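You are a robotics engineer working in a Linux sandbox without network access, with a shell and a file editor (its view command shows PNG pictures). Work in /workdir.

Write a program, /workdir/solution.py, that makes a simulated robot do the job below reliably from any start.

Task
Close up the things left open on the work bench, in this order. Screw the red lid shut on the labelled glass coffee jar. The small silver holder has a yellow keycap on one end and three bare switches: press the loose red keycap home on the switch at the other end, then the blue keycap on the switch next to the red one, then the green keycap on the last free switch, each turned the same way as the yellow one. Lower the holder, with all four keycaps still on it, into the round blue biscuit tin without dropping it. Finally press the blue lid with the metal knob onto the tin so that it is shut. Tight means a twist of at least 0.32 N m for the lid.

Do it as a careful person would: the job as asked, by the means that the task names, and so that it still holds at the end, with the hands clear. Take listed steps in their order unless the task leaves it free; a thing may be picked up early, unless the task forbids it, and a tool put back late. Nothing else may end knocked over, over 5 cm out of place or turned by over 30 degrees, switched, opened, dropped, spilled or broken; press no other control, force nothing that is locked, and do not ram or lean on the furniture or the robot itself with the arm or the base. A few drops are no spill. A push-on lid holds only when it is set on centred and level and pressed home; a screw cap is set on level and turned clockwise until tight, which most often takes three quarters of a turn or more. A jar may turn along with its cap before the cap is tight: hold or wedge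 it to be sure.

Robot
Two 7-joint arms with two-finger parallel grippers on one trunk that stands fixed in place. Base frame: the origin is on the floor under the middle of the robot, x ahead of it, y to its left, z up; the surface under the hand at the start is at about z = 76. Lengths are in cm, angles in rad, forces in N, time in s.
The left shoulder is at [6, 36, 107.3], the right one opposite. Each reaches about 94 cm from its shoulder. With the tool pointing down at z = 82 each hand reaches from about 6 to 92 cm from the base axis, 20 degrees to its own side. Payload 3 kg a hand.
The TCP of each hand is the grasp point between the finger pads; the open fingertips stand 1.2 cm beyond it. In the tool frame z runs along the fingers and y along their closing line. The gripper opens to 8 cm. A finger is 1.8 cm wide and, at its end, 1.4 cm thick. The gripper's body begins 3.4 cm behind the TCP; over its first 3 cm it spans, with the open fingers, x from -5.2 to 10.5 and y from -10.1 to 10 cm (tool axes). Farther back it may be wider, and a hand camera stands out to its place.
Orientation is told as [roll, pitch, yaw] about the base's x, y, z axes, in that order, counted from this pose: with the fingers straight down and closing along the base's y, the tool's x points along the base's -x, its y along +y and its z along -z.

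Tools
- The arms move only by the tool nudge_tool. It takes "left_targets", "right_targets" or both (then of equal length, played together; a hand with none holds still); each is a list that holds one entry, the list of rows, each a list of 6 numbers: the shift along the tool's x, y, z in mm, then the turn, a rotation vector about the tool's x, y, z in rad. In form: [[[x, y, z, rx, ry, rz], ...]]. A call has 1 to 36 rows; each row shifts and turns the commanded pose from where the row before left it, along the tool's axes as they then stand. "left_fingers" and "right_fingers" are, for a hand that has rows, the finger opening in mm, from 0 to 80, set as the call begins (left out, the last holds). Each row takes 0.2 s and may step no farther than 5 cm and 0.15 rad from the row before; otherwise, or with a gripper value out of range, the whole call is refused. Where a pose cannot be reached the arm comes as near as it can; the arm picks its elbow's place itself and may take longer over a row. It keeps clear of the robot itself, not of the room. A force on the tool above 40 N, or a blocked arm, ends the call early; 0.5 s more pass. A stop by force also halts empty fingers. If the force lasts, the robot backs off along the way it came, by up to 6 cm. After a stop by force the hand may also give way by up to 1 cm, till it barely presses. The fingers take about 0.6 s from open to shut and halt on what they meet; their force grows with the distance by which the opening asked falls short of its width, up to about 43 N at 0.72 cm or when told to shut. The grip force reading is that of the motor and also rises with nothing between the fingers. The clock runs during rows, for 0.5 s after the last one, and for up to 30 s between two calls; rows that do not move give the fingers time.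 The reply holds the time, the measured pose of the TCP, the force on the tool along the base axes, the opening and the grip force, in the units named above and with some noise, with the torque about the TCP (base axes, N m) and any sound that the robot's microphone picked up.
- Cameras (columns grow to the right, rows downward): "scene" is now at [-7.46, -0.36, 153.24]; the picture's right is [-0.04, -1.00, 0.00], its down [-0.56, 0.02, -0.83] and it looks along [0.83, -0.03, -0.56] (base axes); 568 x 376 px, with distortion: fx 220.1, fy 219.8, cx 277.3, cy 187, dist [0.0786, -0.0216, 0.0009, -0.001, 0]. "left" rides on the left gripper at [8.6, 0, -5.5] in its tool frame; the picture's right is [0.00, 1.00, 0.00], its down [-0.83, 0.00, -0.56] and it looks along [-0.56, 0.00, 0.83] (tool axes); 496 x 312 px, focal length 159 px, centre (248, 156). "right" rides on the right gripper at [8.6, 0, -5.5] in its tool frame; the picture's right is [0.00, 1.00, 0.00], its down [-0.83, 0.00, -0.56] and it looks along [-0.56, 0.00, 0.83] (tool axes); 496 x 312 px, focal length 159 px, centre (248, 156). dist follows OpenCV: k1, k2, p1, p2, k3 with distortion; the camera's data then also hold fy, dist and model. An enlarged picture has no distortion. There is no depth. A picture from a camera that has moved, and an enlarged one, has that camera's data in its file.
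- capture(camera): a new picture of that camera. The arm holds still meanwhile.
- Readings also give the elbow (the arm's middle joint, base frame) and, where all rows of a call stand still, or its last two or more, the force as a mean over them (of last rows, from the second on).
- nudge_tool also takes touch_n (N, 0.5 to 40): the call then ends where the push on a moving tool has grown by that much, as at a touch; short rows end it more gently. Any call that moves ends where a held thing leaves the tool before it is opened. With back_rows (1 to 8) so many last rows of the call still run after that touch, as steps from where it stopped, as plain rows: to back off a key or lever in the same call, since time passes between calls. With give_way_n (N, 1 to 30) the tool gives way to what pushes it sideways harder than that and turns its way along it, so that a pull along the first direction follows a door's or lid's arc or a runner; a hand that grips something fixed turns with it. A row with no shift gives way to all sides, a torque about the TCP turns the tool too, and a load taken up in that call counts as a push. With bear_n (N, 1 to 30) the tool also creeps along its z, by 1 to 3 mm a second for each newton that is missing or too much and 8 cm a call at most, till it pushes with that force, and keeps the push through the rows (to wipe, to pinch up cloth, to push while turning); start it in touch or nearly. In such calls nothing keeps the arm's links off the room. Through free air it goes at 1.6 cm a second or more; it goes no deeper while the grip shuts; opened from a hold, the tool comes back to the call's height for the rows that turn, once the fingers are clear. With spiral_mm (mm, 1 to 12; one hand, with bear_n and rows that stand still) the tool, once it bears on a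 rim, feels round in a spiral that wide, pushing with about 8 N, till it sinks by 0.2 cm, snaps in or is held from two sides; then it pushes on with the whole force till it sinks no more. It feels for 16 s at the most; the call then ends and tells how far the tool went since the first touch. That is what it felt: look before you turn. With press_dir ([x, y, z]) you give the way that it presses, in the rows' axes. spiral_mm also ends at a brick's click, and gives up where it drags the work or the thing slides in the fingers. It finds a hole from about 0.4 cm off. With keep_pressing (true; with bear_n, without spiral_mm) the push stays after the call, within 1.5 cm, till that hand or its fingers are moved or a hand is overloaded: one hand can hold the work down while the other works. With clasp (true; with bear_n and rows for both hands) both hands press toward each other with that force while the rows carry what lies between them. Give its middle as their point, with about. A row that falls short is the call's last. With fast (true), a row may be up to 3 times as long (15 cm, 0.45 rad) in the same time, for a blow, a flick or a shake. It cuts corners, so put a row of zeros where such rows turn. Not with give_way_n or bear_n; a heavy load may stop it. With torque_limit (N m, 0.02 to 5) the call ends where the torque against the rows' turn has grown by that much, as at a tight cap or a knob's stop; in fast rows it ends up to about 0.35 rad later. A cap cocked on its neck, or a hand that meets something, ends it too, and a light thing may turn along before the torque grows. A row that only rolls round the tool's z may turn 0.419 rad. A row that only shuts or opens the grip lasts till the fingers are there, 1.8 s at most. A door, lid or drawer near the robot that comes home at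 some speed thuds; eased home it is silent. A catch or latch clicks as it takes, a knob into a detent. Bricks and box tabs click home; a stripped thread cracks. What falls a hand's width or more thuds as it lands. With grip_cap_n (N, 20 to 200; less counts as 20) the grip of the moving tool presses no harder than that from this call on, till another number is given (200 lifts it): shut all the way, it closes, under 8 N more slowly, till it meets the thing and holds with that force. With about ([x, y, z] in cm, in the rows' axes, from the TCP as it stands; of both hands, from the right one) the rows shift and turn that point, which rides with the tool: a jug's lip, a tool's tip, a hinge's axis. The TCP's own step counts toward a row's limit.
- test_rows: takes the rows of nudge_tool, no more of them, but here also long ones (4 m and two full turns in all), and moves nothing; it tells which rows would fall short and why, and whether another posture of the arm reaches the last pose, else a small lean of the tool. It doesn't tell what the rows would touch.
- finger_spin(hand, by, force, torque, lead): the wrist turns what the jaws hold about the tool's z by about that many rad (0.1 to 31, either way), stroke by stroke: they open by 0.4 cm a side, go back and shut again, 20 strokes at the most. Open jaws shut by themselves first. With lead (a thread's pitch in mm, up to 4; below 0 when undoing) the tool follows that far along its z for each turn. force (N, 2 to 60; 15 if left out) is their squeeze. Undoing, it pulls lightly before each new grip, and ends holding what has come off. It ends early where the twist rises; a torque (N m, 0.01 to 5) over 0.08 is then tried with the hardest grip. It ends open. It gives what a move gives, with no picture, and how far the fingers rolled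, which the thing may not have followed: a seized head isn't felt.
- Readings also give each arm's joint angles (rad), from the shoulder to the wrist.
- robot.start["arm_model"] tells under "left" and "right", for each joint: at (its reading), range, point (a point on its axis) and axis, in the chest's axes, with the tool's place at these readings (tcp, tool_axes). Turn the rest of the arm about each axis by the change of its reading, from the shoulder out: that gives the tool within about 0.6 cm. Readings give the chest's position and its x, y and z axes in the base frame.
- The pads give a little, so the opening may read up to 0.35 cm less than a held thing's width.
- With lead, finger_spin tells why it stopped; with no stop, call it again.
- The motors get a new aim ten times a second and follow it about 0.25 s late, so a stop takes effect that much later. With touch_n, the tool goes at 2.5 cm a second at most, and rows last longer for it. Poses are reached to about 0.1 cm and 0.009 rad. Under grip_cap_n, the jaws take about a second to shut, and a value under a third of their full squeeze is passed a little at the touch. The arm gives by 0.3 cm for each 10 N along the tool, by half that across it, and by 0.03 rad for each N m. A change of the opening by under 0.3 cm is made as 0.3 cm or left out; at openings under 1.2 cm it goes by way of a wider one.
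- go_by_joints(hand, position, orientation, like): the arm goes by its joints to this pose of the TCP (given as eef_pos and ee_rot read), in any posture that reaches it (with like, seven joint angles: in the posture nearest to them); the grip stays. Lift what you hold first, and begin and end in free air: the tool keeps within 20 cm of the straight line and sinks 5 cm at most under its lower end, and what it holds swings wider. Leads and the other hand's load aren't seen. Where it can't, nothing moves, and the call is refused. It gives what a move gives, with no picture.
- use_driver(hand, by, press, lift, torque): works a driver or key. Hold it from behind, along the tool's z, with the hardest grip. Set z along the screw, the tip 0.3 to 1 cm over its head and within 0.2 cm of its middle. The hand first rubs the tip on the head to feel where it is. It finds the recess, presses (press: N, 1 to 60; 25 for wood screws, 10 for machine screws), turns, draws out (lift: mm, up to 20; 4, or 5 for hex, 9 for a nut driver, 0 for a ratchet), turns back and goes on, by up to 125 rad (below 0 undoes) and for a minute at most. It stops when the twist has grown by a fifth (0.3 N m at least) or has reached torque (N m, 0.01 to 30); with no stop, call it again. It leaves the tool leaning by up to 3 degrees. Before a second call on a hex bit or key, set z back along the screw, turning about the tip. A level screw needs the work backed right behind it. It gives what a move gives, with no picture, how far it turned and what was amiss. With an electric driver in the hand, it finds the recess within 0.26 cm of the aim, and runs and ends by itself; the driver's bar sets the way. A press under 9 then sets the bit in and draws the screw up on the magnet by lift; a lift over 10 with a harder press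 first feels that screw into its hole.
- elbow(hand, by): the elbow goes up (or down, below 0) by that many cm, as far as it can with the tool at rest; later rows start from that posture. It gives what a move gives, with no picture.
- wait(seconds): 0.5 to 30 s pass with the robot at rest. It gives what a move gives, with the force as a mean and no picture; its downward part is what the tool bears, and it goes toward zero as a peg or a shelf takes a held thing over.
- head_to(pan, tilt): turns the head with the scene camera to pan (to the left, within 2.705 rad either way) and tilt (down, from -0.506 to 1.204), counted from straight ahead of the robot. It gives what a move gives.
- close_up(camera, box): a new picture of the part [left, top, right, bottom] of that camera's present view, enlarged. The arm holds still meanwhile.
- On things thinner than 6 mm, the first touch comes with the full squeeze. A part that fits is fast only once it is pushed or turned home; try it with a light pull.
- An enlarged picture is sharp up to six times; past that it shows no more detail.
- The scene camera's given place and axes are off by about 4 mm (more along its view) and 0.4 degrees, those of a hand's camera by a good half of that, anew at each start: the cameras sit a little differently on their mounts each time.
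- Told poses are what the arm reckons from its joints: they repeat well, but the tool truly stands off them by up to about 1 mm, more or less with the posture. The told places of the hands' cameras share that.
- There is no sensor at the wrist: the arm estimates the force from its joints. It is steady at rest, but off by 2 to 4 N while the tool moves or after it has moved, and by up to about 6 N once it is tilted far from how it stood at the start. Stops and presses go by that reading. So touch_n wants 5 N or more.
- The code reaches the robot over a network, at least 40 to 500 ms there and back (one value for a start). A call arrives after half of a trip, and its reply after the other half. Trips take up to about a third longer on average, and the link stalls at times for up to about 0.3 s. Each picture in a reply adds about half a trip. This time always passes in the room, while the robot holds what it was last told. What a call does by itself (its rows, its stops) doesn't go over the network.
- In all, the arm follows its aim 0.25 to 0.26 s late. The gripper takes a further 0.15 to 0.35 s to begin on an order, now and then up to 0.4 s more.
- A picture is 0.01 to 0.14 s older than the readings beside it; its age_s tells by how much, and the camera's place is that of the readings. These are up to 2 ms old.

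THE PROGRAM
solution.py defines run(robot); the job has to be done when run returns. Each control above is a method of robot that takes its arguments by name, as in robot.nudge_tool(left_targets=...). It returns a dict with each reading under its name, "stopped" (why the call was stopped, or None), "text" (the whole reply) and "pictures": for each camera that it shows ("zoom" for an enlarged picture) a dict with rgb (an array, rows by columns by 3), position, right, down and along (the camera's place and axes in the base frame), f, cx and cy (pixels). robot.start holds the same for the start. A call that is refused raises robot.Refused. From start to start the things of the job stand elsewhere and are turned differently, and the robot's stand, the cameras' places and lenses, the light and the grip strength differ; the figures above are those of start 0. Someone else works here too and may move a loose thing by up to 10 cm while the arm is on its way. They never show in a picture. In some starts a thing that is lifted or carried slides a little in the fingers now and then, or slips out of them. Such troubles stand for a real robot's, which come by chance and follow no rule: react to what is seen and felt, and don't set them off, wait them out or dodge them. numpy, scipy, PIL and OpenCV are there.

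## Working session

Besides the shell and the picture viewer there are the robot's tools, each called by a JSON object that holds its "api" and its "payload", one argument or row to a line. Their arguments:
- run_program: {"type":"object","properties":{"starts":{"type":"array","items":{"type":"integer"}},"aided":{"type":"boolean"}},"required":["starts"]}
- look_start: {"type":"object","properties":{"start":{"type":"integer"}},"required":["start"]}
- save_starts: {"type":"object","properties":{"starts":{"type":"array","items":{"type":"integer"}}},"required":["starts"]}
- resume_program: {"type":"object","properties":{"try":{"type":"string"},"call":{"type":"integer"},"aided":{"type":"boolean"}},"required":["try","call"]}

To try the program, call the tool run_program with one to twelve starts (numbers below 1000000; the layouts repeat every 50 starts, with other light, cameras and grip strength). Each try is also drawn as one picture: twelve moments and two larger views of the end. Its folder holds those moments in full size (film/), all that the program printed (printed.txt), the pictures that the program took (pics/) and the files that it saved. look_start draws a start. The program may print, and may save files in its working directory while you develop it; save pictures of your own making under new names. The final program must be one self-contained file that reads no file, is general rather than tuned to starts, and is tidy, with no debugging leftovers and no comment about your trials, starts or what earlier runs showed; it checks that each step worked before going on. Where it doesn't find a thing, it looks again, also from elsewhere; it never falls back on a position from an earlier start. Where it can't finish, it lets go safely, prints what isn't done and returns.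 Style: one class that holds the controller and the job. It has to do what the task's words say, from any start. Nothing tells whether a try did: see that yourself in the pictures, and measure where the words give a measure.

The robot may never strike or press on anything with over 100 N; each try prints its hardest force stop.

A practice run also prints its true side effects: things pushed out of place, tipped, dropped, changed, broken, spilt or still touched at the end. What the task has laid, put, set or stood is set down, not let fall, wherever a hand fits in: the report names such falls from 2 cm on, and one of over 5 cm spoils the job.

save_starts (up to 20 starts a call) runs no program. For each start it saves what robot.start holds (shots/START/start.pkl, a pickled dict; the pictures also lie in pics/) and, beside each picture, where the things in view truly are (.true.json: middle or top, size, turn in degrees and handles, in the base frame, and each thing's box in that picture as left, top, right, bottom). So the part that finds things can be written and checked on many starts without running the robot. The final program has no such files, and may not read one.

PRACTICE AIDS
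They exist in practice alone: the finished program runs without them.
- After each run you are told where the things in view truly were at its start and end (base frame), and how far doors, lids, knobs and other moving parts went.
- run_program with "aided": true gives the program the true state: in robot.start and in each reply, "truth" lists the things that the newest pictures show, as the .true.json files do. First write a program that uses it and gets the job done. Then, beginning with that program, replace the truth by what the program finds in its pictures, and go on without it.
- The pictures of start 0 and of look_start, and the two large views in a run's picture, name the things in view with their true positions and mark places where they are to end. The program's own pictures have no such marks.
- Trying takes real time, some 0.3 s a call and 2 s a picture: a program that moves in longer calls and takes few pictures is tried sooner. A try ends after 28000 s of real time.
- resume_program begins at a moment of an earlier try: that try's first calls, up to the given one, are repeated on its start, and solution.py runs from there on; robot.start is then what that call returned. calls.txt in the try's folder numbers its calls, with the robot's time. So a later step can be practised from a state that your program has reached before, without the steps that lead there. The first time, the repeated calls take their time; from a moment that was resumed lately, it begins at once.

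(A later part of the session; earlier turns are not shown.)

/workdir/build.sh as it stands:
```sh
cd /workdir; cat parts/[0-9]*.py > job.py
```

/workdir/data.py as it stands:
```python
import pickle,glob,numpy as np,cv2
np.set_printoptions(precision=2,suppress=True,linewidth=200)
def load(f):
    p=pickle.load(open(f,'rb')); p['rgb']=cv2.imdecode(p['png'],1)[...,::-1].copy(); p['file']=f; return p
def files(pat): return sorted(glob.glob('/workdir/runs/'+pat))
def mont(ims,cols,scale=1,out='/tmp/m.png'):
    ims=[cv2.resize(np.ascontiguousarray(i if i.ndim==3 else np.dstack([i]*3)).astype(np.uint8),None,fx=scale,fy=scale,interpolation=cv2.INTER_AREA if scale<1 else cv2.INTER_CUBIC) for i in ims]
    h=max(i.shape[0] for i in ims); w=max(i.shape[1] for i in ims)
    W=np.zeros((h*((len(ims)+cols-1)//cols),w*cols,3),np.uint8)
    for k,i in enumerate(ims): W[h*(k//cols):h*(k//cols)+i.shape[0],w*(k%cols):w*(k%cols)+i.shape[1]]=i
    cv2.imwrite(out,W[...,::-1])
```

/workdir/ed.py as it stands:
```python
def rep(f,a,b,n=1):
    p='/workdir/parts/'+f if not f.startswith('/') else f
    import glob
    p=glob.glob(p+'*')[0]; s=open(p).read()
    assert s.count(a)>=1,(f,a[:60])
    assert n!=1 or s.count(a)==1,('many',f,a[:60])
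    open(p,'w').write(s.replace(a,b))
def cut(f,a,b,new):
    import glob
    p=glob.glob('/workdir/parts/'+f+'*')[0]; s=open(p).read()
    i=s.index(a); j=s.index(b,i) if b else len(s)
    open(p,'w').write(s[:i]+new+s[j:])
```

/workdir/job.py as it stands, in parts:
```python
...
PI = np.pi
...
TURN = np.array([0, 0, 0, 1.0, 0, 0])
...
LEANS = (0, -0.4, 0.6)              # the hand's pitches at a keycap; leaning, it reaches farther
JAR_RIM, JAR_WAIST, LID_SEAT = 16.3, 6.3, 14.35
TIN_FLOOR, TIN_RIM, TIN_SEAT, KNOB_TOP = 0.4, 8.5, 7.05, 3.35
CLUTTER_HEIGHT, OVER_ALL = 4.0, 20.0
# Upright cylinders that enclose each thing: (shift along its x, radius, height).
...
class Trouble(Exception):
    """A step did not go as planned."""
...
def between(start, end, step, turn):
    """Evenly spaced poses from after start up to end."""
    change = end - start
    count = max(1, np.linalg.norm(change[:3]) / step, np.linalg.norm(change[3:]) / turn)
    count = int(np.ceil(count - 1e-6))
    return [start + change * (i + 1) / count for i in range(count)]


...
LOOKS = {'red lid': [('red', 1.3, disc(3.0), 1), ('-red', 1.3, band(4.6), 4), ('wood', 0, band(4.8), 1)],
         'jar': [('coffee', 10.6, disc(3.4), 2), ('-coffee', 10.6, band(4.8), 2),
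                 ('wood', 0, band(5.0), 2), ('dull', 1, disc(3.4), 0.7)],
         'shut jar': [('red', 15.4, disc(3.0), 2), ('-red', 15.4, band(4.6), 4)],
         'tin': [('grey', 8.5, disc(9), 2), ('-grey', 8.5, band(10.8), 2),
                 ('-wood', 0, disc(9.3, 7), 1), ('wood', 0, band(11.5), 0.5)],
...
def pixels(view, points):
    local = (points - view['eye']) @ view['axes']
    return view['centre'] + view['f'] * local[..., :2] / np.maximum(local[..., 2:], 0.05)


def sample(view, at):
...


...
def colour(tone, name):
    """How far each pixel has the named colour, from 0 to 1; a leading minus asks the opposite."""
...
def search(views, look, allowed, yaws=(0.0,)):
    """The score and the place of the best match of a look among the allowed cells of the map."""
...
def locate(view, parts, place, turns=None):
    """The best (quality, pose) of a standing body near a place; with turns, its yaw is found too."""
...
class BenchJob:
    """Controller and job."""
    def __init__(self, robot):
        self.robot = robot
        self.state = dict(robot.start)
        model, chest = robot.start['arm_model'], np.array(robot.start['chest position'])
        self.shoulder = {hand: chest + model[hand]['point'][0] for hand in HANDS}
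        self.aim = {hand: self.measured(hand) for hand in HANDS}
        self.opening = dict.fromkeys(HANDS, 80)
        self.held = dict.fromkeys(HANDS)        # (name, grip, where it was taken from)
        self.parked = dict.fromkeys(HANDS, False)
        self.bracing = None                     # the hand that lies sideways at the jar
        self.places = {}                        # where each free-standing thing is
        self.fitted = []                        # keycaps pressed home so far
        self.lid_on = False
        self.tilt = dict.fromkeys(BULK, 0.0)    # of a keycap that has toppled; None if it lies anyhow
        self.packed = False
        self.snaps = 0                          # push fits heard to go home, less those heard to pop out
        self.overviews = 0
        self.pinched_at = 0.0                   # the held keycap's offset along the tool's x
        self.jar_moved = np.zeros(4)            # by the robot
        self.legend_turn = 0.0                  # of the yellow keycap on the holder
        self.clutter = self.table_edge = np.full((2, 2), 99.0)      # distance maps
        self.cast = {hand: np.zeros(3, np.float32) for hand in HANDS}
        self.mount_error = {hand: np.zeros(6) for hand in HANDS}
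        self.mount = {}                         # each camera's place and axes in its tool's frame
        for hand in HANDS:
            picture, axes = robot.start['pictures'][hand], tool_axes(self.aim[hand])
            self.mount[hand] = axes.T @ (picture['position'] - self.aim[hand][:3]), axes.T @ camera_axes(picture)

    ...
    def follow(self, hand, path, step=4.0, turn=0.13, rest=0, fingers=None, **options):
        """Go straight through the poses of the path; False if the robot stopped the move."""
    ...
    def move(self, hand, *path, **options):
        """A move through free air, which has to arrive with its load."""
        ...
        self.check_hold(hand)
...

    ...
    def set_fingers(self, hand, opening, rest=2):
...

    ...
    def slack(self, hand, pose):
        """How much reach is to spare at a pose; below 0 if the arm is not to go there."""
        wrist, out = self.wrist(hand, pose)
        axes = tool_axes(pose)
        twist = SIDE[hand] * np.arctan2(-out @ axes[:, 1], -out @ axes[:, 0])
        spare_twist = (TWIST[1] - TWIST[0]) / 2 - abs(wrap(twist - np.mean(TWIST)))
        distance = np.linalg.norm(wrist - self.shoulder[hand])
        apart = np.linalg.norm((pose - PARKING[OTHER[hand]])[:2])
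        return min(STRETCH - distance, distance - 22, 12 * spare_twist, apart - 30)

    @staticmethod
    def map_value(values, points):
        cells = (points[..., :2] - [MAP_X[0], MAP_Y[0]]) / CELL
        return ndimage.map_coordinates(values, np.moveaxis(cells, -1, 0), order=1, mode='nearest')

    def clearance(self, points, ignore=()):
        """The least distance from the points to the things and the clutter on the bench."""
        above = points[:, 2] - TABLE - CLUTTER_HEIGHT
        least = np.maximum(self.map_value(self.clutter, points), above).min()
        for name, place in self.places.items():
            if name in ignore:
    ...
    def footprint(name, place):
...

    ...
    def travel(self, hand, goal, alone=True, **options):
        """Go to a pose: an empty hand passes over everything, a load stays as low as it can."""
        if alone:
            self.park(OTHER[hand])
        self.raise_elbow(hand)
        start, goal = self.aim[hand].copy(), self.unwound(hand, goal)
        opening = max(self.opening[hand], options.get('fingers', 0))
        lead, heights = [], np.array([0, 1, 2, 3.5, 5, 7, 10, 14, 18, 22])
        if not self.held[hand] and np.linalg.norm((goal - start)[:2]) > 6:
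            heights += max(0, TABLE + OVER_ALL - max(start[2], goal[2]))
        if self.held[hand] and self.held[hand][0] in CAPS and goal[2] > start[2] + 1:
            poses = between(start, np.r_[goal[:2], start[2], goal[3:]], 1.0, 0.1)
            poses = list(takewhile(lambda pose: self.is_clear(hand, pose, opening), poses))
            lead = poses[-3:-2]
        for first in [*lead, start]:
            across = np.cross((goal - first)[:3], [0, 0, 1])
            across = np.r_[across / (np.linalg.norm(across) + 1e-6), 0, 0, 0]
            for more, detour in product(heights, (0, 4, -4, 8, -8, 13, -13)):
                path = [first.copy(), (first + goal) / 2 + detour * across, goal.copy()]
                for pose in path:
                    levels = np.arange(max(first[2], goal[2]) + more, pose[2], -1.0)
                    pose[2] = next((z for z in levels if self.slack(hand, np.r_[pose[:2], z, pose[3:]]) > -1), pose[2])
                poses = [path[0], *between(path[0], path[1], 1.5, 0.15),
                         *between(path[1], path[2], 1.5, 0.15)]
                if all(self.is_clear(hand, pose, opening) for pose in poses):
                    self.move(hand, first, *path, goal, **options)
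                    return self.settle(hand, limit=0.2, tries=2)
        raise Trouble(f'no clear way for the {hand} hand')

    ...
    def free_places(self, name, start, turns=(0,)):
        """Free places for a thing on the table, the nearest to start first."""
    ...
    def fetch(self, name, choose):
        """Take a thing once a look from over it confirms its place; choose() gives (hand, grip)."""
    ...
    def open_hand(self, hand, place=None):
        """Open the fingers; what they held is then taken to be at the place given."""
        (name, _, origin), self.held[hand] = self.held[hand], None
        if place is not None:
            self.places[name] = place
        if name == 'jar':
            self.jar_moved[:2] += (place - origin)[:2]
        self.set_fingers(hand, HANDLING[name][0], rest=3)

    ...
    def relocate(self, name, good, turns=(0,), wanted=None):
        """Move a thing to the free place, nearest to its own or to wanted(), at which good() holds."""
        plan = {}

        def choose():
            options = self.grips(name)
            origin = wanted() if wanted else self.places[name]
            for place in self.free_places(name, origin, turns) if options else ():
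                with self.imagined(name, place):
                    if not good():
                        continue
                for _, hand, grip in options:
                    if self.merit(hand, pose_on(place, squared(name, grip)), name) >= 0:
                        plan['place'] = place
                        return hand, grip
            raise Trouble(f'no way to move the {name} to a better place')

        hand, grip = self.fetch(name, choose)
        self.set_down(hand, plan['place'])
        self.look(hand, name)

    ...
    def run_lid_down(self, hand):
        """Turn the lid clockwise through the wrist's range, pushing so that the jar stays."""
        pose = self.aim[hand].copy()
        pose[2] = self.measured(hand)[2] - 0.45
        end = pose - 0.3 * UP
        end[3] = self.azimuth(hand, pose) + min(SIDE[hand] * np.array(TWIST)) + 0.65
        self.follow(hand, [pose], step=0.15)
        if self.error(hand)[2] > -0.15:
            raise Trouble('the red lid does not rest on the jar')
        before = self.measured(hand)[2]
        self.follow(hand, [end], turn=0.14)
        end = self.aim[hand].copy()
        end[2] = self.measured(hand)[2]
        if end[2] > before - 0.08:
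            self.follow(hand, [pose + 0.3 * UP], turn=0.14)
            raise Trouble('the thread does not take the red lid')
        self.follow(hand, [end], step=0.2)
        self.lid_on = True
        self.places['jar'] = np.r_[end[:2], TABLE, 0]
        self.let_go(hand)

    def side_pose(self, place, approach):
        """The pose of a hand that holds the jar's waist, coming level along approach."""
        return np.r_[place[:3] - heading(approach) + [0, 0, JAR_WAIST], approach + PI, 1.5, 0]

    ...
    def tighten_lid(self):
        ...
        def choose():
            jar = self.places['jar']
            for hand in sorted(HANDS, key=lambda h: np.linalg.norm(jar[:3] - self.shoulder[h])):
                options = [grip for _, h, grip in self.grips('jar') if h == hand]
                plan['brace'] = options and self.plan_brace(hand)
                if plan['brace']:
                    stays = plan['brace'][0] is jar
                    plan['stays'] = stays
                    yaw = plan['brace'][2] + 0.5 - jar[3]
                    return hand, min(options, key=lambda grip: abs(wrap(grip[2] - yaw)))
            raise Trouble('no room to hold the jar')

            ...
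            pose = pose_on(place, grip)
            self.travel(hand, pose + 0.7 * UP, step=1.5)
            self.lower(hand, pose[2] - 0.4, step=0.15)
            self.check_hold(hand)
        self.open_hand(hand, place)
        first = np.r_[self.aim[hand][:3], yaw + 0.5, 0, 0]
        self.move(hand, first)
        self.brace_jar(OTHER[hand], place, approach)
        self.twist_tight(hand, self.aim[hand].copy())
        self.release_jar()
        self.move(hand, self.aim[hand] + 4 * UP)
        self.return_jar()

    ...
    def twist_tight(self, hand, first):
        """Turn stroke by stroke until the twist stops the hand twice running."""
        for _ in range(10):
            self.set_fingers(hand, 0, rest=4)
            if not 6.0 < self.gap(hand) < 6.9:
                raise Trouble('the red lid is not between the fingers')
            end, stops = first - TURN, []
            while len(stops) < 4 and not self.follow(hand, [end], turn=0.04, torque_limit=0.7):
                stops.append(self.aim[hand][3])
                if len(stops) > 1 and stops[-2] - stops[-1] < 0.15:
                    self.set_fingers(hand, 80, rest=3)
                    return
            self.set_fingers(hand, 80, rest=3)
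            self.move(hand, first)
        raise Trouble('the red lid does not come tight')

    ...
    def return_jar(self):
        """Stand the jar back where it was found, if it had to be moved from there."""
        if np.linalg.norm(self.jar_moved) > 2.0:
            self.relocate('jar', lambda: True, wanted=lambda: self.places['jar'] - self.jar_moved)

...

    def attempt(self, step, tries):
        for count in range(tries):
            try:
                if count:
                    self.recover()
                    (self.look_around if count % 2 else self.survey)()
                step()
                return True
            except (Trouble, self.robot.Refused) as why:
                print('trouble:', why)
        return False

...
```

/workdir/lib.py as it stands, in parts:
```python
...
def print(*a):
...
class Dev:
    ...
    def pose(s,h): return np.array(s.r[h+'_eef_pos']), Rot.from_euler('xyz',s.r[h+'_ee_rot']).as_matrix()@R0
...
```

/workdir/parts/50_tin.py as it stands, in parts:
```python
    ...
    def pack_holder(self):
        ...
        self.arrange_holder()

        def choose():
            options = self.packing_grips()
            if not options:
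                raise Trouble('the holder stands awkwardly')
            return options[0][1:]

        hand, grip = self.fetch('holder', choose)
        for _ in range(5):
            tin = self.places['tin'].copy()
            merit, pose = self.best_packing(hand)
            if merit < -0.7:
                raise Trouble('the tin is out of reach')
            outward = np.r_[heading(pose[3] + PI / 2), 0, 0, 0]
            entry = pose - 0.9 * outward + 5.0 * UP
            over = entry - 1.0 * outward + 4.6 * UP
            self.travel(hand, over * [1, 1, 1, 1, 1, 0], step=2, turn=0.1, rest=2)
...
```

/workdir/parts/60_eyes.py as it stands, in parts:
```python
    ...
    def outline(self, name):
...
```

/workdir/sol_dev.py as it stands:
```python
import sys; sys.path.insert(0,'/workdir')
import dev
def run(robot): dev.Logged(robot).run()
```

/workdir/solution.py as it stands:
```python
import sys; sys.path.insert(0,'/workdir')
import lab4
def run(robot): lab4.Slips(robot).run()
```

```bash
cd /workdir && python3 chk.py 042 | cut -c1-260; grep -h "FAKE" runs/042*/log.txt | tr '\n' ';'; grep -H "force on the tool\b.*40\|above 40\|rose" runs/042*/log.txt | cut -c1-240 | head -20; grep -h "stopped" runs/042_start51/log.txt | sed 's/.*stopped/stopped/' | cut -c1-110 | sed 's/row [0-9]*//' | sort | uniq -c
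```

```text
042_start105 r -3.9/1.5/0 b -1.3/1.5/0 g 1.3/1.5/0 y 3.9/1.5/0 Htilt 0 Tz 0.02,-0.02 snaps 4 presses 3 putback 11 other set() 
    slide 71 travel<look_into_jar<put_lid_on [ 0.12 -0.01  0.6 ] -> [ 0.06 -0.01  6.69] tilt 0->0 g 7.32 
    slide 73 travel<look_into_jar<put_lid_on [ 0.06 -0.01  6.69] -> [-0.01  0.1   2.56] tilt 0->0 g 0.34 
    slide 155 travel<set_down<relocate [ 0.02 -0.01  7.92] -> [-0.03 -0.03  8.57] tilt 0->0 g 7.32 
    slide 156 travel<set_down<relocate [-0.03 -0.03  8.57] -> [-0.12 -1.25  8.13] tilt 0->8 g 7.32 
    slide 404 put_on_switch<fit_keycap<_run_code [ 0.24 -0.04  1.23] -> [ 0.26 -0.    0.53] tilt 0->0 g 1.66 
    slide 523 travel<pack_holder<_run_code [-1.47  0.02  0.64] -> [-1.66 -0.15  1.53] tilt 0->0 g 4.97 
    slide 524 travel<pack_holder<_run_code [-1.66 -0.15  1.53] -> [-17.79 -24.52   7.27] tilt 0->0 g 4.97 
    slide 601 travel<shut_tin<_run_code [ 0.06 -0.04  1.47] -> [0.06 0.05 7.47] tilt 0->0 g 2.81 
    slide 603 travel<shut_tin<_run_code [0.06 0.05 7.47] -> [-0.2  -0.17  2.91] tilt 0->0 g 0.01
042_start208 r -3.9/1.5/0 b -1.3/1.5/0 g 1.3/1.5/0 y 3.8/1.5/0 Htilt 0 Tz -0.08,-0.14 snaps 4 presses 3 putback 2 other set() 
    slide 70 travel<look_into_jar<put_lid_on [0.19 0.   0.68] -> [0.24 0.1  1.68] tilt 0->0 g 7.24 
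    slide 71 travel<look_into_jar<put_lid_on [0.24 0.1  1.68] -> [17.91 -0.44 20.55] tilt 0->0 g 7.24 
    slide 311 travel<pack_holder<_run_code [-1.38  0.02  0.63] -> [-2.17  0.05  3.56] tilt 0->0 g 4.96 
    slide 312 travel<pack_holder<_run_code [-2.17  0.05  3.56] -> [-13.94  10.34   8.32] tilt 0->0 g 4.96 
    slide 313 travel<pack_holder<_run_code [-13.94  10.34   8.32] -> [22.56  8.36 18.13] tilt 0->0 g 4.96 
    slide 383 travel<shut_tin<_run_code [0.03 0.01 1.58] -> [ 0.02 -0.02  7.49] tilt 0->0 g 2.81 
    slide 385 travel<shut_tin<_run_code [ 0.02 -0.02  7.49] -> [-0.68 -0.24  2.92] tilt 0->0 g 0.07
042_start311 r -3.8/1.5/2 b -1.2/1.5/6 g 1.4/1.5/-4 y 3.9/1.5/0 Htilt 0 Tz 0.0,0.0 snaps 4 presses 3 putback 1 other {'heard: thud'} 
    slide 69 travel<look_into_jar<put_lid_on [-0.01  0.    0.7 ] -> [-0.01  0.03 10.68] tilt 0->0 g 7.33 
    slide 71 travel<look_into_jar<put_lid_on [-0.01  0.03 10.68] -> [-0.71  0.08  2.5 ] tilt 0->0 g 0.0 
    slide 126 travel<tighten_lid<close_jar [ 0.08 -0.05  7.87] -> [0.01 0.03 8.56] tilt 0->0 g 7.23 
    slide 127 travel<tighten_lid<close_jar [0.01 0.03 8.56] -> [-3.05  1.51  8.53] tilt 0->2 g 7.26 
    slide 237 travel<set_down<relocate [-1.93 -0.04  1.59] -> [ 0.63 -0.03 11.16] tilt 0->0 g 4.98 
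    slide 239 travel<set_down<relocate [ 0.63 -0.03 11.16] -> [-0.03 -0.45  2.41] tilt 0->0 g 0.0 
    slide 431 travel<shut_tin<_run_code [0.02 0.04 1.51] -> [0.06 0.07 4.47] tilt 0->0 g 2.81 
    slide 432 travel<shut_tin<_run_code [0.06 0.07 4.47] -> [-0.89 -0.46  2.82] tilt 0->0 g 2.81
042_start51 r -3.8/1.5/0 b -1.3/1.5/0 g 1.3/1.5/0 y 3.9/1.5/0 Htilt 0 Tz -0.31,-0.13 snaps 4 presses 5 putback 9 other {'heard: thud'} 
    slide 70 travel<look_into_jar<put_lid_on [0.14 0.01 0.76] -> [ 0.14  0.02 10.75] tilt 0->0 g 7.29 
    slide 72 travel<look_into_jar<put_lid_on [ 0.14  0.02 10.75] -> [0.23 1.31 2.56] tilt 0->0 g 0.78 
    slide 132 travel<tighten_lid<close_jar [ 0.19 -0.01  8.03] -> [0.16 0.1  8.45] tilt 0->0 g 7.26 
    slide 133 travel<tighten_lid<close_jar [0.16 0.1  8.45] -> [-14.84  -3.81   8.69] tilt 0->0 g 7.26 
    slide 530 travel<pack_holder<_run_code [-1.43 -0.01  0.74] -> [-2.87  0.    6.5 ] tilt 0->0 g 4.95 
    slide 532 travel<pack_holder<_run_code [-2.87  0.    6.49] -> [-2.12  0.72  2.94] tilt 0->0 g 0.09 
    slide 609 travel<shut_tin<_run_code [0.08 0.01 1.47] -> [ 0.08 -0.01  7.47] tilt 0->0 g 2.79 
    slide 611 travel<shut_tin<_run_code [ 0.08 -0.01  7.46] -> [-0.69 -0.49  2.95] tilt 0->0 g 0.69
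FAKE SLIP red lid 6;FAKE SLIP jar 0.6;FAKE SLIP holder 1;FAKE SLIP blue lid 6;FAKE SLIP red lid 1;FAKE SLIP holder 3;FAKE SLIP blue lid 6;FAKE SLIP red lid 10;FAKE SLIP jar 0.6;FAKE SLIP holder 10;FAKE SLIP blue lid 3;FAKE SLIP red lid 10;FAKE SLIP jar 0.6;FAKE SLIP holder 6;FAKE SLIP blue lid 6;runs/042_start105/log.txt: 73 180.4 l travel<look_into_jar<put_lid_on [44.11 24.   79.86 -0.01  0.01  0.  ] F [-1.2, -0.7, 0.4] Tz -0.01 g 0.34 3.0 ([44.1, 24.1, 77.3], 0) ['stopped in row 4 (left hand): the force on the tool passed its lim
runs/042_start105/log.txt:603 1150.8 r travel<shut_tin<_run_code [45.6  -5.83 80.61 -0.   -0.   -0.  ] F [-0.2, -0.4, 2.0] Tz -0.12 g 0.01 0.1 ([45.8, -6.0, 77.7], 0) ['stopped in row 5 (right hand): the force on the tool passed its limit a
runs/042_start208/log.txt:385 861.0 r travel<shut_tin<_run_code [ 45.62 -11.16  80.62   0.     0.     0.  ] F [-0.4, -1.8, -0.7] Tz -0.02 g 0.07 0.1 ([46.3, -11.4, 77.7], 0) ['stopped in row 5 (right hand): the force on the tool passed its 
runs/042_start311/log.txt: 71 173.1 l travel<look_into_jar<put_lid_on [49.39 19.12 79.8   0.    0.    0.  ] F [0.1, 0.8, 2.0] Tz 0.19 g 0.0 0.8 ([50.1, 19.2, 77.3], 0) ['stopped in row 5 (left hand): the force on the tool passed its limit a
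runs/042_start311/log.txt:432 892.0 r travel<shut_tin<_run_code [ 51.21 -11.44  80.52   0.    -0.    -0.  ] F [1.0, -1.0, 1.8] Tz 0.12 g 2.81 0.1 ([52.1, -11.9, 77.7], 0) ['stopped in row 3 (right hand): the force on the tool passed its lim
runs/042_start51/log.txt: 72 178.7 l travel<look_into_jar<put_lid_on [49.26 24.29 79.86  0.    0.01  0.  ] F [0.7, 2.0, 0.9] Tz 0.07 g 0.78 3.2 ([49.0, 25.6, 77.3], 0) ['stopped in row 5 (left hand): the force on the tool passed its limit a
runs/042_start51/log.txt:532 1023.1 r travel<pack_holder<_run_code [69.6   6.19 80.39  3.46  0.26 -0.  ] F [-0.6, -0.1, 0.0] Tz 0.11 g 0.09 2.1 ([68.6, 5.1, 77.0], 0) ['stopped in row 4 (right hand): the force on the tool passed its limit a
runs/042_start51/log.txt:611 1194.0 r travel<shut_tin<_run_code [50.71 -6.01 80.65 -0.    0.   -0.  ] F [-1.4, -1.6, 4.5] Tz 0.05 g 0.69 0.1 ([51.4, -6.5, 77.7], 0) ['stopped in row 5 (right hand): the force on the tool passed its limit at 
      4 stopped in  (left hand): the force on the tool changed by as much as was asked; the commanded pose now li
      1 stopped in  (left hand): the force on the tool passed its limit at 40 N (the readings are from after the 
      1 stopped in  (left hand): the torque grew by the amount asked; the commanded pose is now the measured one
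      1 stopped in  (left hand): the torque grew by the amount asked; the commanded pose is now the measured one'
      2 stopped in  (right hand): the force on the tool changed by as much as was asked; the commanded pose now 
      2 stopped in  (right hand): the force on the tool passed its limit at 40 N (the readings are from after the
```

View /workdir/runs/042_start311/film.png

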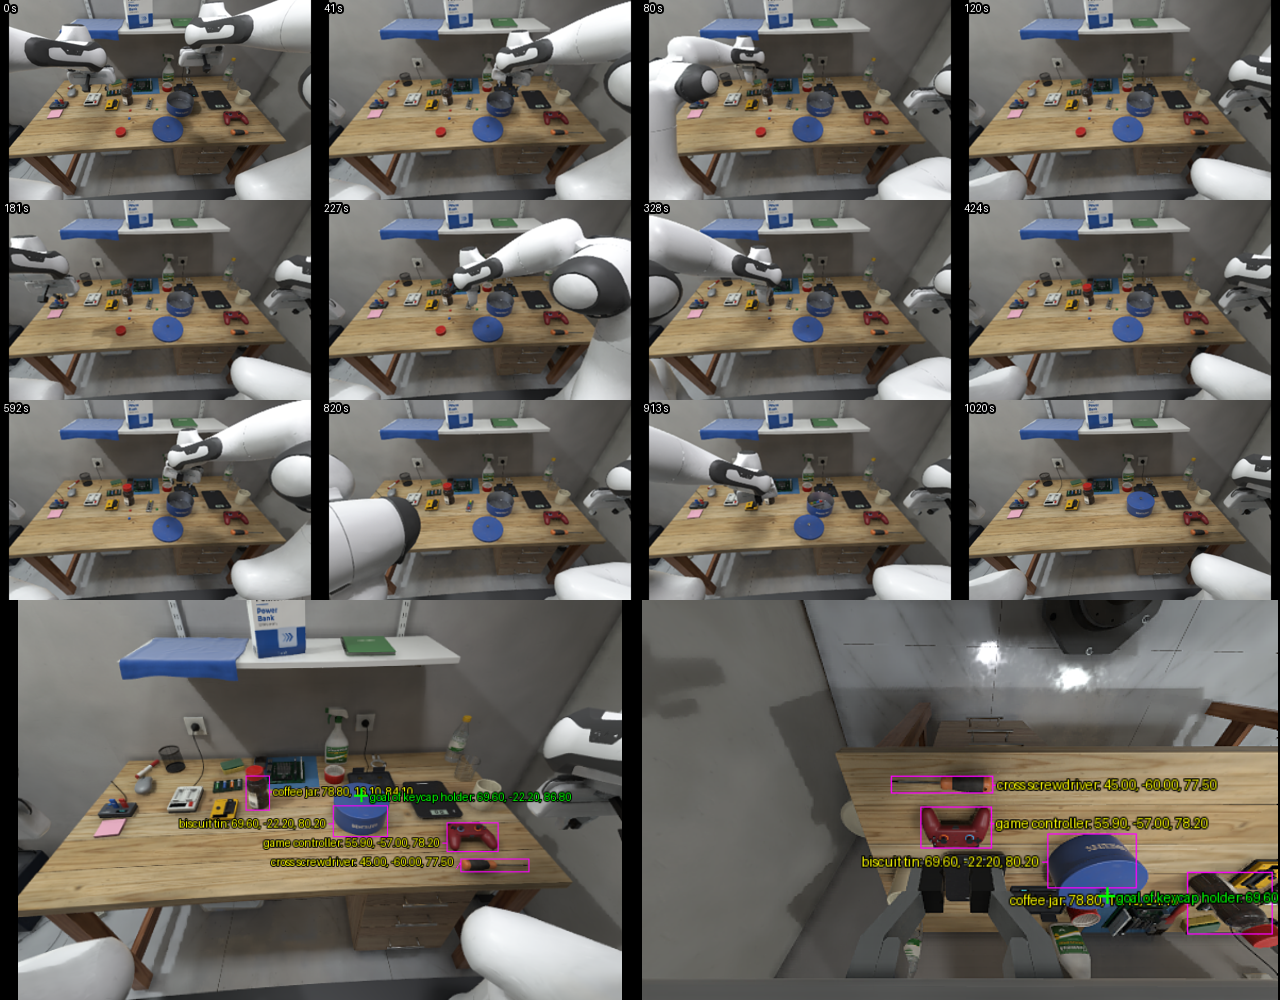

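```bash
cd /workdir && cat > jy.py <<'E'
import sys,re,glob
from data import *
for d in sorted(sum([glob.glob('/workdir/runs/'+a+'*') for a in sys.argv[1:]],[])):
    seq=[];y0=None;last=0
    for f in sorted(glob.glob(d+'/p*.pkl')):
        p=pickle.load(open(f,'rb')); t=p['truth'].get('jar')
        if not t: continue
        if y0 is None: y0=t['yaw']
        y=(t['yaw']-y0+180)%360-180
        if abs(y-last)>2: seq.append('%s:%s %d'%(f.split('/')[-1][1:4],p['tag'],y)); last=y
    L=open(d+'/log.txt').read().split('\n')
    tw=[re.search(r'\[(.*?)\]',l)[1].split()[3] for l in L if 'twist_tight<' in l]
    print(d.split('/')[-1],seq,'coax',sum('coax_lid' in l for l in L),'tw',tw[:-1])
E
python3 jy.py 037 039 041
```

```text
037_start12 ['077:jar -7', '099:red keycap -11'] coax 0 tw ['1.04', '0.84', '0.63', '0.6']
037_start13 ['078:jar -10', '099:red keycap -14'] coax 2 tw ['1.22', '0.71', '0.67']
037_start16 ['077:jar -12', '100:jar -15'] coax 0 tw ['1.21', '0.71', '0.68']
037_start18 ['085:jar -19', '110:jar -22'] coax 2 tw ['1.38', '0.94', '0.75', '0.67']
037_start19 ['078:jar -15', '099:red keycap -20'] coax 0 tw ['1.06', '0.5', '0.43']
037_start20 ['077:jar -16', '100:jar -22'] coax 0 tw ['1.16', '0.64', '0.55']
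037_start22 ['078:jar -9'] coax 2 tw ['1.2', '0.78', '0.7']
037_start24 ['077:jar -9', '098:red keycap -12'] coax 0 tw ['1.17', '0.78', '0.69']
037_start26 ['078:jar -15', '100:jar -20'] coax 0 tw ['1.15', '0.66', '0.53']
037_start27 ['081:jar -13', '104:jar -17'] coax 2 tw ['1.22', '0.86', '0.64', '0.61']
037_start8 ['084:jar -7', '105:red keycap -10'] coax 2 tw ['1.24', '0.77', '0.75']
037_start9 ['077:jar -12', '100:jar -15'] coax 0 tw ['1.08', '0.58', '0.55']
039_start110 ['076:jar -6', '098:jar -14'] coax 0 tw ['1.18', '0.77', '0.68']
039_start115 ['078:jar -8'] coax 0 tw ['0.99', '0.65', '0.56']
039_start163 ['078:jar -14', '098:red keycap -19'] coax 0 tw ['1.22', '0.68', '0.62']
039_start20016 ['080:jar -27'] coax 0 tw ['1.21', '0.58', '0.43']
039_start270 ['079:jar -14', '103:jar -21'] coax 2 tw ['1.17', '0.52', '0.48']
039_start5011 ['080:jar -34', '110:jar -46'] coax 0 tw ['0.98', '0.18', '0.', '-0.02', '0.99', '0.99', '0.92', '0.88']
039_start52 ['077:jar -12', '100:jar -16'] coax 0 tw ['1.2', '0.7', '0.65']
039_start53 ['080:jar -19', '111:jar -22'] coax 2 tw ['1.14', '0.55', '0.45']
039_start60 ['074:jar -8', '096:jar -11'] coax 2 tw ['1.18', '0.75', '0.73']
039_start61 ['079:jar -10', '103:jar -14'] coax 2 tw ['0.75', '0.23', '0.21']
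039_start77703 ['079:jar -15', '103:jar -18'] coax 2 tw ['1.14', '0.53', '0.51']
039_start900025 ['078:jar -32', '105:jar -44'] coax 2 tw ['1.17', '0.19', '0.17', '1.17', '1.17', '1.12', '1.03']
041_start100 ['076:jar -27', '098:red keycap -35'] coax 0 tw ['1.11', '0.38', '0.24']
041_start104 ['080:jar -8', '104:jar -13'] coax 0 tw ['1.23', '0.8', '0.77']
041_start157 ['081:jar -11'] coax 2 tw ['1.19', '0.85', '0.64', '0.62']
041_start20016 ['077:jar -9'] coax 0 tw ['1.21', '0.79', '0.76']
041_start212 ['079:jar -16', '099:red keycap -23'] coax 0 tw ['1.04', '0.46', '0.37']
041_start319 ['077:jar -10', '097:red keycap -13'] coax 0 tw ['1.05', '0.67', '0.56']
041_start421 ['078:jar -8', '098:red keycap -12'] coax 0 tw ['1.15', '0.68', '0.62']
041_start523 ['079:jar -13', '102:jar -16'] coax 2 tw ['1.1', '0.52', '0.49']
041_start58 ['086:jar -10', '109:red keycap -17'] coax 0 tw ['1.23', '0.92', '0.69', '0.64']
041_start59 ['083:jar -14', '105:jar -19'] coax 2 tw ['1.08', '0.46', '0.41']
041_start627 ['080:jar -7', '102:jar -14'] coax 0 tw ['1.19', '0.77', '0.69']
041_start729 ['082:jar -8', '105:jar -12'] coax 0 tw ['1.36', '0.91', '0.87']
```

```bash
cd /workdir && python3 - <<'E'
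from ed import *
rep('00','''JAR_RIM, JAR_WAIST, LID_SEAT = 16.3, 6.3, 14.35
''','''JAR_RIM, JAR_WAIST, LID_SEAT = 16.3, 6.3, 14.35
THREAD = 1.5 * PI                   # the red lid's turn on the jar from set on to tight
''')
rep('10','''        self.jar_moved = np.zeros(4)            # by the robot
''','''        self.lid_turn = 0.0                     # how far the red lid has been turned clockwise
        self.jar_moved = np.zeros(4)            # by the robot
''')
rep('20','''            self.jar_moved[:2] += (place - origin)[:2]
''','''            self.jar_moved += place - origin
''')
rep('30','''        self.lid_on = True
''','''        self.lid_on, self.lid_turn = True, pose[3] - end[3]
''')
rep('30','''        self.twist_tight(hand, self.aim[hand].copy())
''','''        self.twist_tight(hand, self.aim[hand].copy())
        self.jar_moved[3] = -np.clip(self.lid_turn - THREAD, 0, 0.6)    # the jar has turned by the excess
''')
cut('30','''            end, stops = first - TURN, []''','''        raise Trouble('the red lid does not come tight')''','''            end, stops, tight = first - TURN, [], False
            while not tight and len(stops) < 4 and not self.follow(hand, [end], turn=0.04, torque_limit=0.7):
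                stops.append(self.aim[hand][3])
                tight = len(stops) > 1 and stops[-2] - stops[-1] < 0.15
            self.lid_turn += first[3] - self.aim[hand][3]
            self.set_fingers(hand, 80, rest=3)
            if tight:
                return
            self.move(hand, first)
''')
rep('30','''        """Stand the jar back where it was found, if it had to be moved from there."""
        if np.linalg.norm(self.jar_moved) > 2.0:''','''        """Stand the jar back as it was found, if it had to be moved or has turned with its lid."""
        if np.linalg.norm(self.jar_moved[:2]) > 2.0 or abs(self.jar_moved[3]) > 0.42:''')
rep('20','''        """Go to a pose: an empty hand passes over everything, a load stays as low as it can."""''','''        """Go to a pose by a clear way: an empty hand passes over everything, a load is carried low."""''')
rep('20','''            poses = between(start, np.r_[goal[:2], start[2], goal[3:]], 1.0, 0.1)
''','''            # A keycap is pinched only lightly, so it rises late and has not far to fall.
            poses = between(start, np.r_[goal[:2], start[2], goal[3:]], 1.0, 0.1)
''')
rep('90','''            except (Trouble, self.robot.Refused) as why:
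''','''            except Exception as why:    # whatever went wrong, let go and look again
''')
rep('90','''    def attempt(self, step, tries):
''','''    def attempt(self, step, tries):
        """Do a step, finding the things anew before each further try; False if no try works."""
''')
E
sh build.sh; awk 'length>118{print FILENAME": "FNR": "length}' job.py; python3 - <<'E'
import ast,re
src=open('/workdir/job.py').read(); t=ast.parse(src)
names=[]
for n in t.body:
    if isinstance(n,(ast.FunctionDef,ast.ClassDef)): names.append(n.name)
    elif isinstance(n,ast.Assign):
        for x in ast.walk(n.targets[0]):
            if isinstance(x,ast.Name): names.append(x.id)
    elif isinstance(n,(ast.Import,ast.ImportFrom)): names+=[a.asname or a.name for a in n.names]
    if isinstance(n,ast.ClassDef): names+=[m.name for m in n.body if isinstance(m,ast.FunctionDef)]
names+=set(re.findall(r'self\.(\w+) =',src))
for n in names:
    if len(re.findall(r'\b'+n+r'\b',src))<2: print('unused',n)
for f in ast.walk(t):
    if isinstance(f,ast.FunctionDef):
        st={x.id for x in ast.walk(f) if isinstance(x,ast.Name) and isinstance(x.ctx,ast.Store)}|{a.arg for a in f.args.args}
        ld={x.id for x in ast.walk(f) if isinstance(x,ast.Name) and isinstance(x.ctx,ast.Load)}
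        if st-ld-{'_'}: print(f.name,st-ld-{'_'})
E
```

```text
job.py: 411: 119
job.py: 692: 119
job.py: 1389: 121
job.py: 1444: 121
job.py: 1502: 121
unused __init__
search {'score'}
side_pose {'self'}
pack_holder {'grip'}
```

```bash
cd /workdir && cat > jf.py <<'E'
import glob,pickle,numpy as np,job
from job import *
seen={}
for d in sorted(glob.glob('runs/03[6-9]*')+glob.glob('runs/04[01]*')):
    fs=sorted(glob.glob(d+'/map*.pkl'))
    if not fs: continue
    b=BenchJob.__new__(BenchJob); b.clutter,b.table_edge,b.places=pickle.load(open(fs[0],'rb'))
    j=b.places['jar']; p=next(b.free_places('jar',j))
    seen.setdefault(int(d.split('start')[1])%50,[]).append('%.1f(%.1f)'%(np.linalg.norm(p[:2]-j[:2]),b.clearance(b.footprint('jar',j),['jar'])))
for k in sorted(seen): print(k,*seen[k],end=' | ')
E
python3 jf.py; sed -n '411p;692p;1389p;1444p;1502p' job.py
```

```text
0 0.0(3.2) 0.0(3.1) | 1 1.5(0.6) 0.0(15.1) | 2 0.0(14.1) 0.0(14.0) 0.0(13.7) | 3 0.0(11.9) 0.0(12.2) | 4 0.0(15.5) 0.0(15.4) 0.0(15.3) | 5 0.0(3.7) 0.0(3.6) 0.0(3.7) | 6 0.0(5.4) 0.0(5.4) | 7 0.0(8.2) 0.0(8.2) 0.0(8.3) | 8 0.0(4.0) 0.0(4.0) 0.0(4.2) 0.0(4.2) | 9 0.0(8.3) 0.0(8.1) 0.0(7.7) 0.0(7.6) | 10 0.0(1.9) 1.5(0.8) | 11 0.0(2.7) 0.0(3.3) | 12 0.0(3.2) 0.0(3.3) | 13 0.0(4.8) 0.0(4.6) 0.0(4.6) | 14 0.0(4.7) | 15 0.0(2.6) | 16 0.0(15.2) 0.0(15.2) 0.0(15.2) 0.0(15.2) | 17 0.0(7.3) | 18 1.5(0.3) 1.5(0.3) | 19 0.0(7.1) 0.0(7.1) | 20 0.0(10.4) 0.0(10.5) | 21 0.0(8.8) 0.0(8.8) | 22 0.0(6.5) | 23 0.0(4.3) 0.0(4.0) | 24 0.0(11.0) | 25 0.0(9.3) 1.5(10.0) | 26 0.0(12.0) | 27 0.0(12.1) 0.0(11.8) | 28 0.0(7.2) | 29 1.5(0.4) 1.5(0.0) |     found = (colour(sample(view, pixels(view, plane + centre)), name) > 0.5) & (np.linalg.norm(plane, axis=2) < radius)
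                    pose[2] = next((z for z in levels if self.slack(hand, np.r_[pose[:2], z, pose[3:]]) > -1), pose[2])
        found = {name: search(views, LOOKS[name], allowed) for name in ('jar', 'shut jar', 'red lid', 'tin', 'blue lid')}
        quality, pose = locate(view, self.outline(name), self.places[name], (0, 0.1, -0.1) if name == 'holder' else None)
                cost = more + 20 * (hidden + abs(pitch)) + 2 * self.parked[hand] + 0.3 * abs(pose[3] - self.aim[hand][3])
```

```bash
cd /workdir && python3 - <<'E'
from ed import *
rep('05','''    found = (colour(sample(view, pixels(view, plane + centre)), name) > 0.5) & (np.linalg.norm(plane, axis=2) < radius)
    labels, count = ndimage.label(found)
''','''    found = colour(sample(view, pixels(view, plane + centre)), name) > 0.5
    labels, count = ndimage.label(found & (np.linalg.norm(plane, axis=2) < radius))
''')
rep('20','''                    pose[2] = next((z for z in levels if self.slack(hand, np.r_[pose[:2], z, pose[3:]]) > -1), pose[2])
''','''                    reachable = (z for z in levels if self.slack(hand, np.r_[pose[:2], z, pose[3:]]) > -1)
                    pose[2] = next(reachable, pose[2])
''')
rep('60','''        found = {name: search(views, LOOKS[name], allowed) for name in ('jar', 'shut jar', 'red lid', 'tin', 'blue lid')}
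''','''        found = {name: search(views, LOOKS[name], allowed)
                 for name in ('jar', 'shut jar', 'red lid', 'tin', 'blue lid')}
''')
rep('60','''        quality, pose = locate(view, self.outline(name), self.places[name], (0, 0.1, -0.1) if name == 'holder' else None)
''','''        turns = (0, 0.1, -0.1) if name == 'holder' else None
        quality, pose = locate(view, self.outline(name), self.places[name], turns)
''')
rep('60','''                cost = more + 20 * (hidden + abs(pitch)) + 2 * self.parked[hand] + 0.3 * abs(pose[3] - self.aim[hand][3])
                options.append((cost + 2 * abs(np.sin(turn * PI / 4 + PI / 2)) * (name == 'holder'), hand, pose))
''','''                effort = 2 * self.parked[hand] + 0.3 * abs(pose[3] - self.aim[hand][3])
                end_on = abs(np.cos(turn * PI / 4)) * (name == 'holder')
                options.append((more + 20 * (hidden + abs(pitch)) + effort + 2 * end_on, hand, pose))
''')
rep('30','''    def side_pose(self, place, approach):
''','''    @staticmethod
    def side_pose(place, approach):
''')
rep('50','''        hand, grip = self.fetch('holder', choose)
''','''        hand, _ = self.fetch('holder', choose)
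''')
rep('30','''                    stays = plan['brace'][0] is jar
                    plan['stays'] = stays
''','''                    plan['stays'] = plan['brace'][0] is jar
''')
rep('20','''        hand, grip = self.fetch(name, choose)
        self.set_down''','''        hand, _ = self.fetch(name, choose)
        self.set_down''')
E
sh build.sh; cp sol_dev.py solution.py; sed -i 's/except Trouble as e: log(.TROUBLE.,e); raise/except Exception as e: log("TROUBLE",repr(e), "" if isinstance(e,Trouble) else traceback.format_exc()); raise/' dev.py; grep -n TROUBLE dev.py
```

```text
69:            except Exception as e: log("TROUBLE",repr(e), "" if isinstance(e,Trouble) else traceback.format_exc()); raise
```

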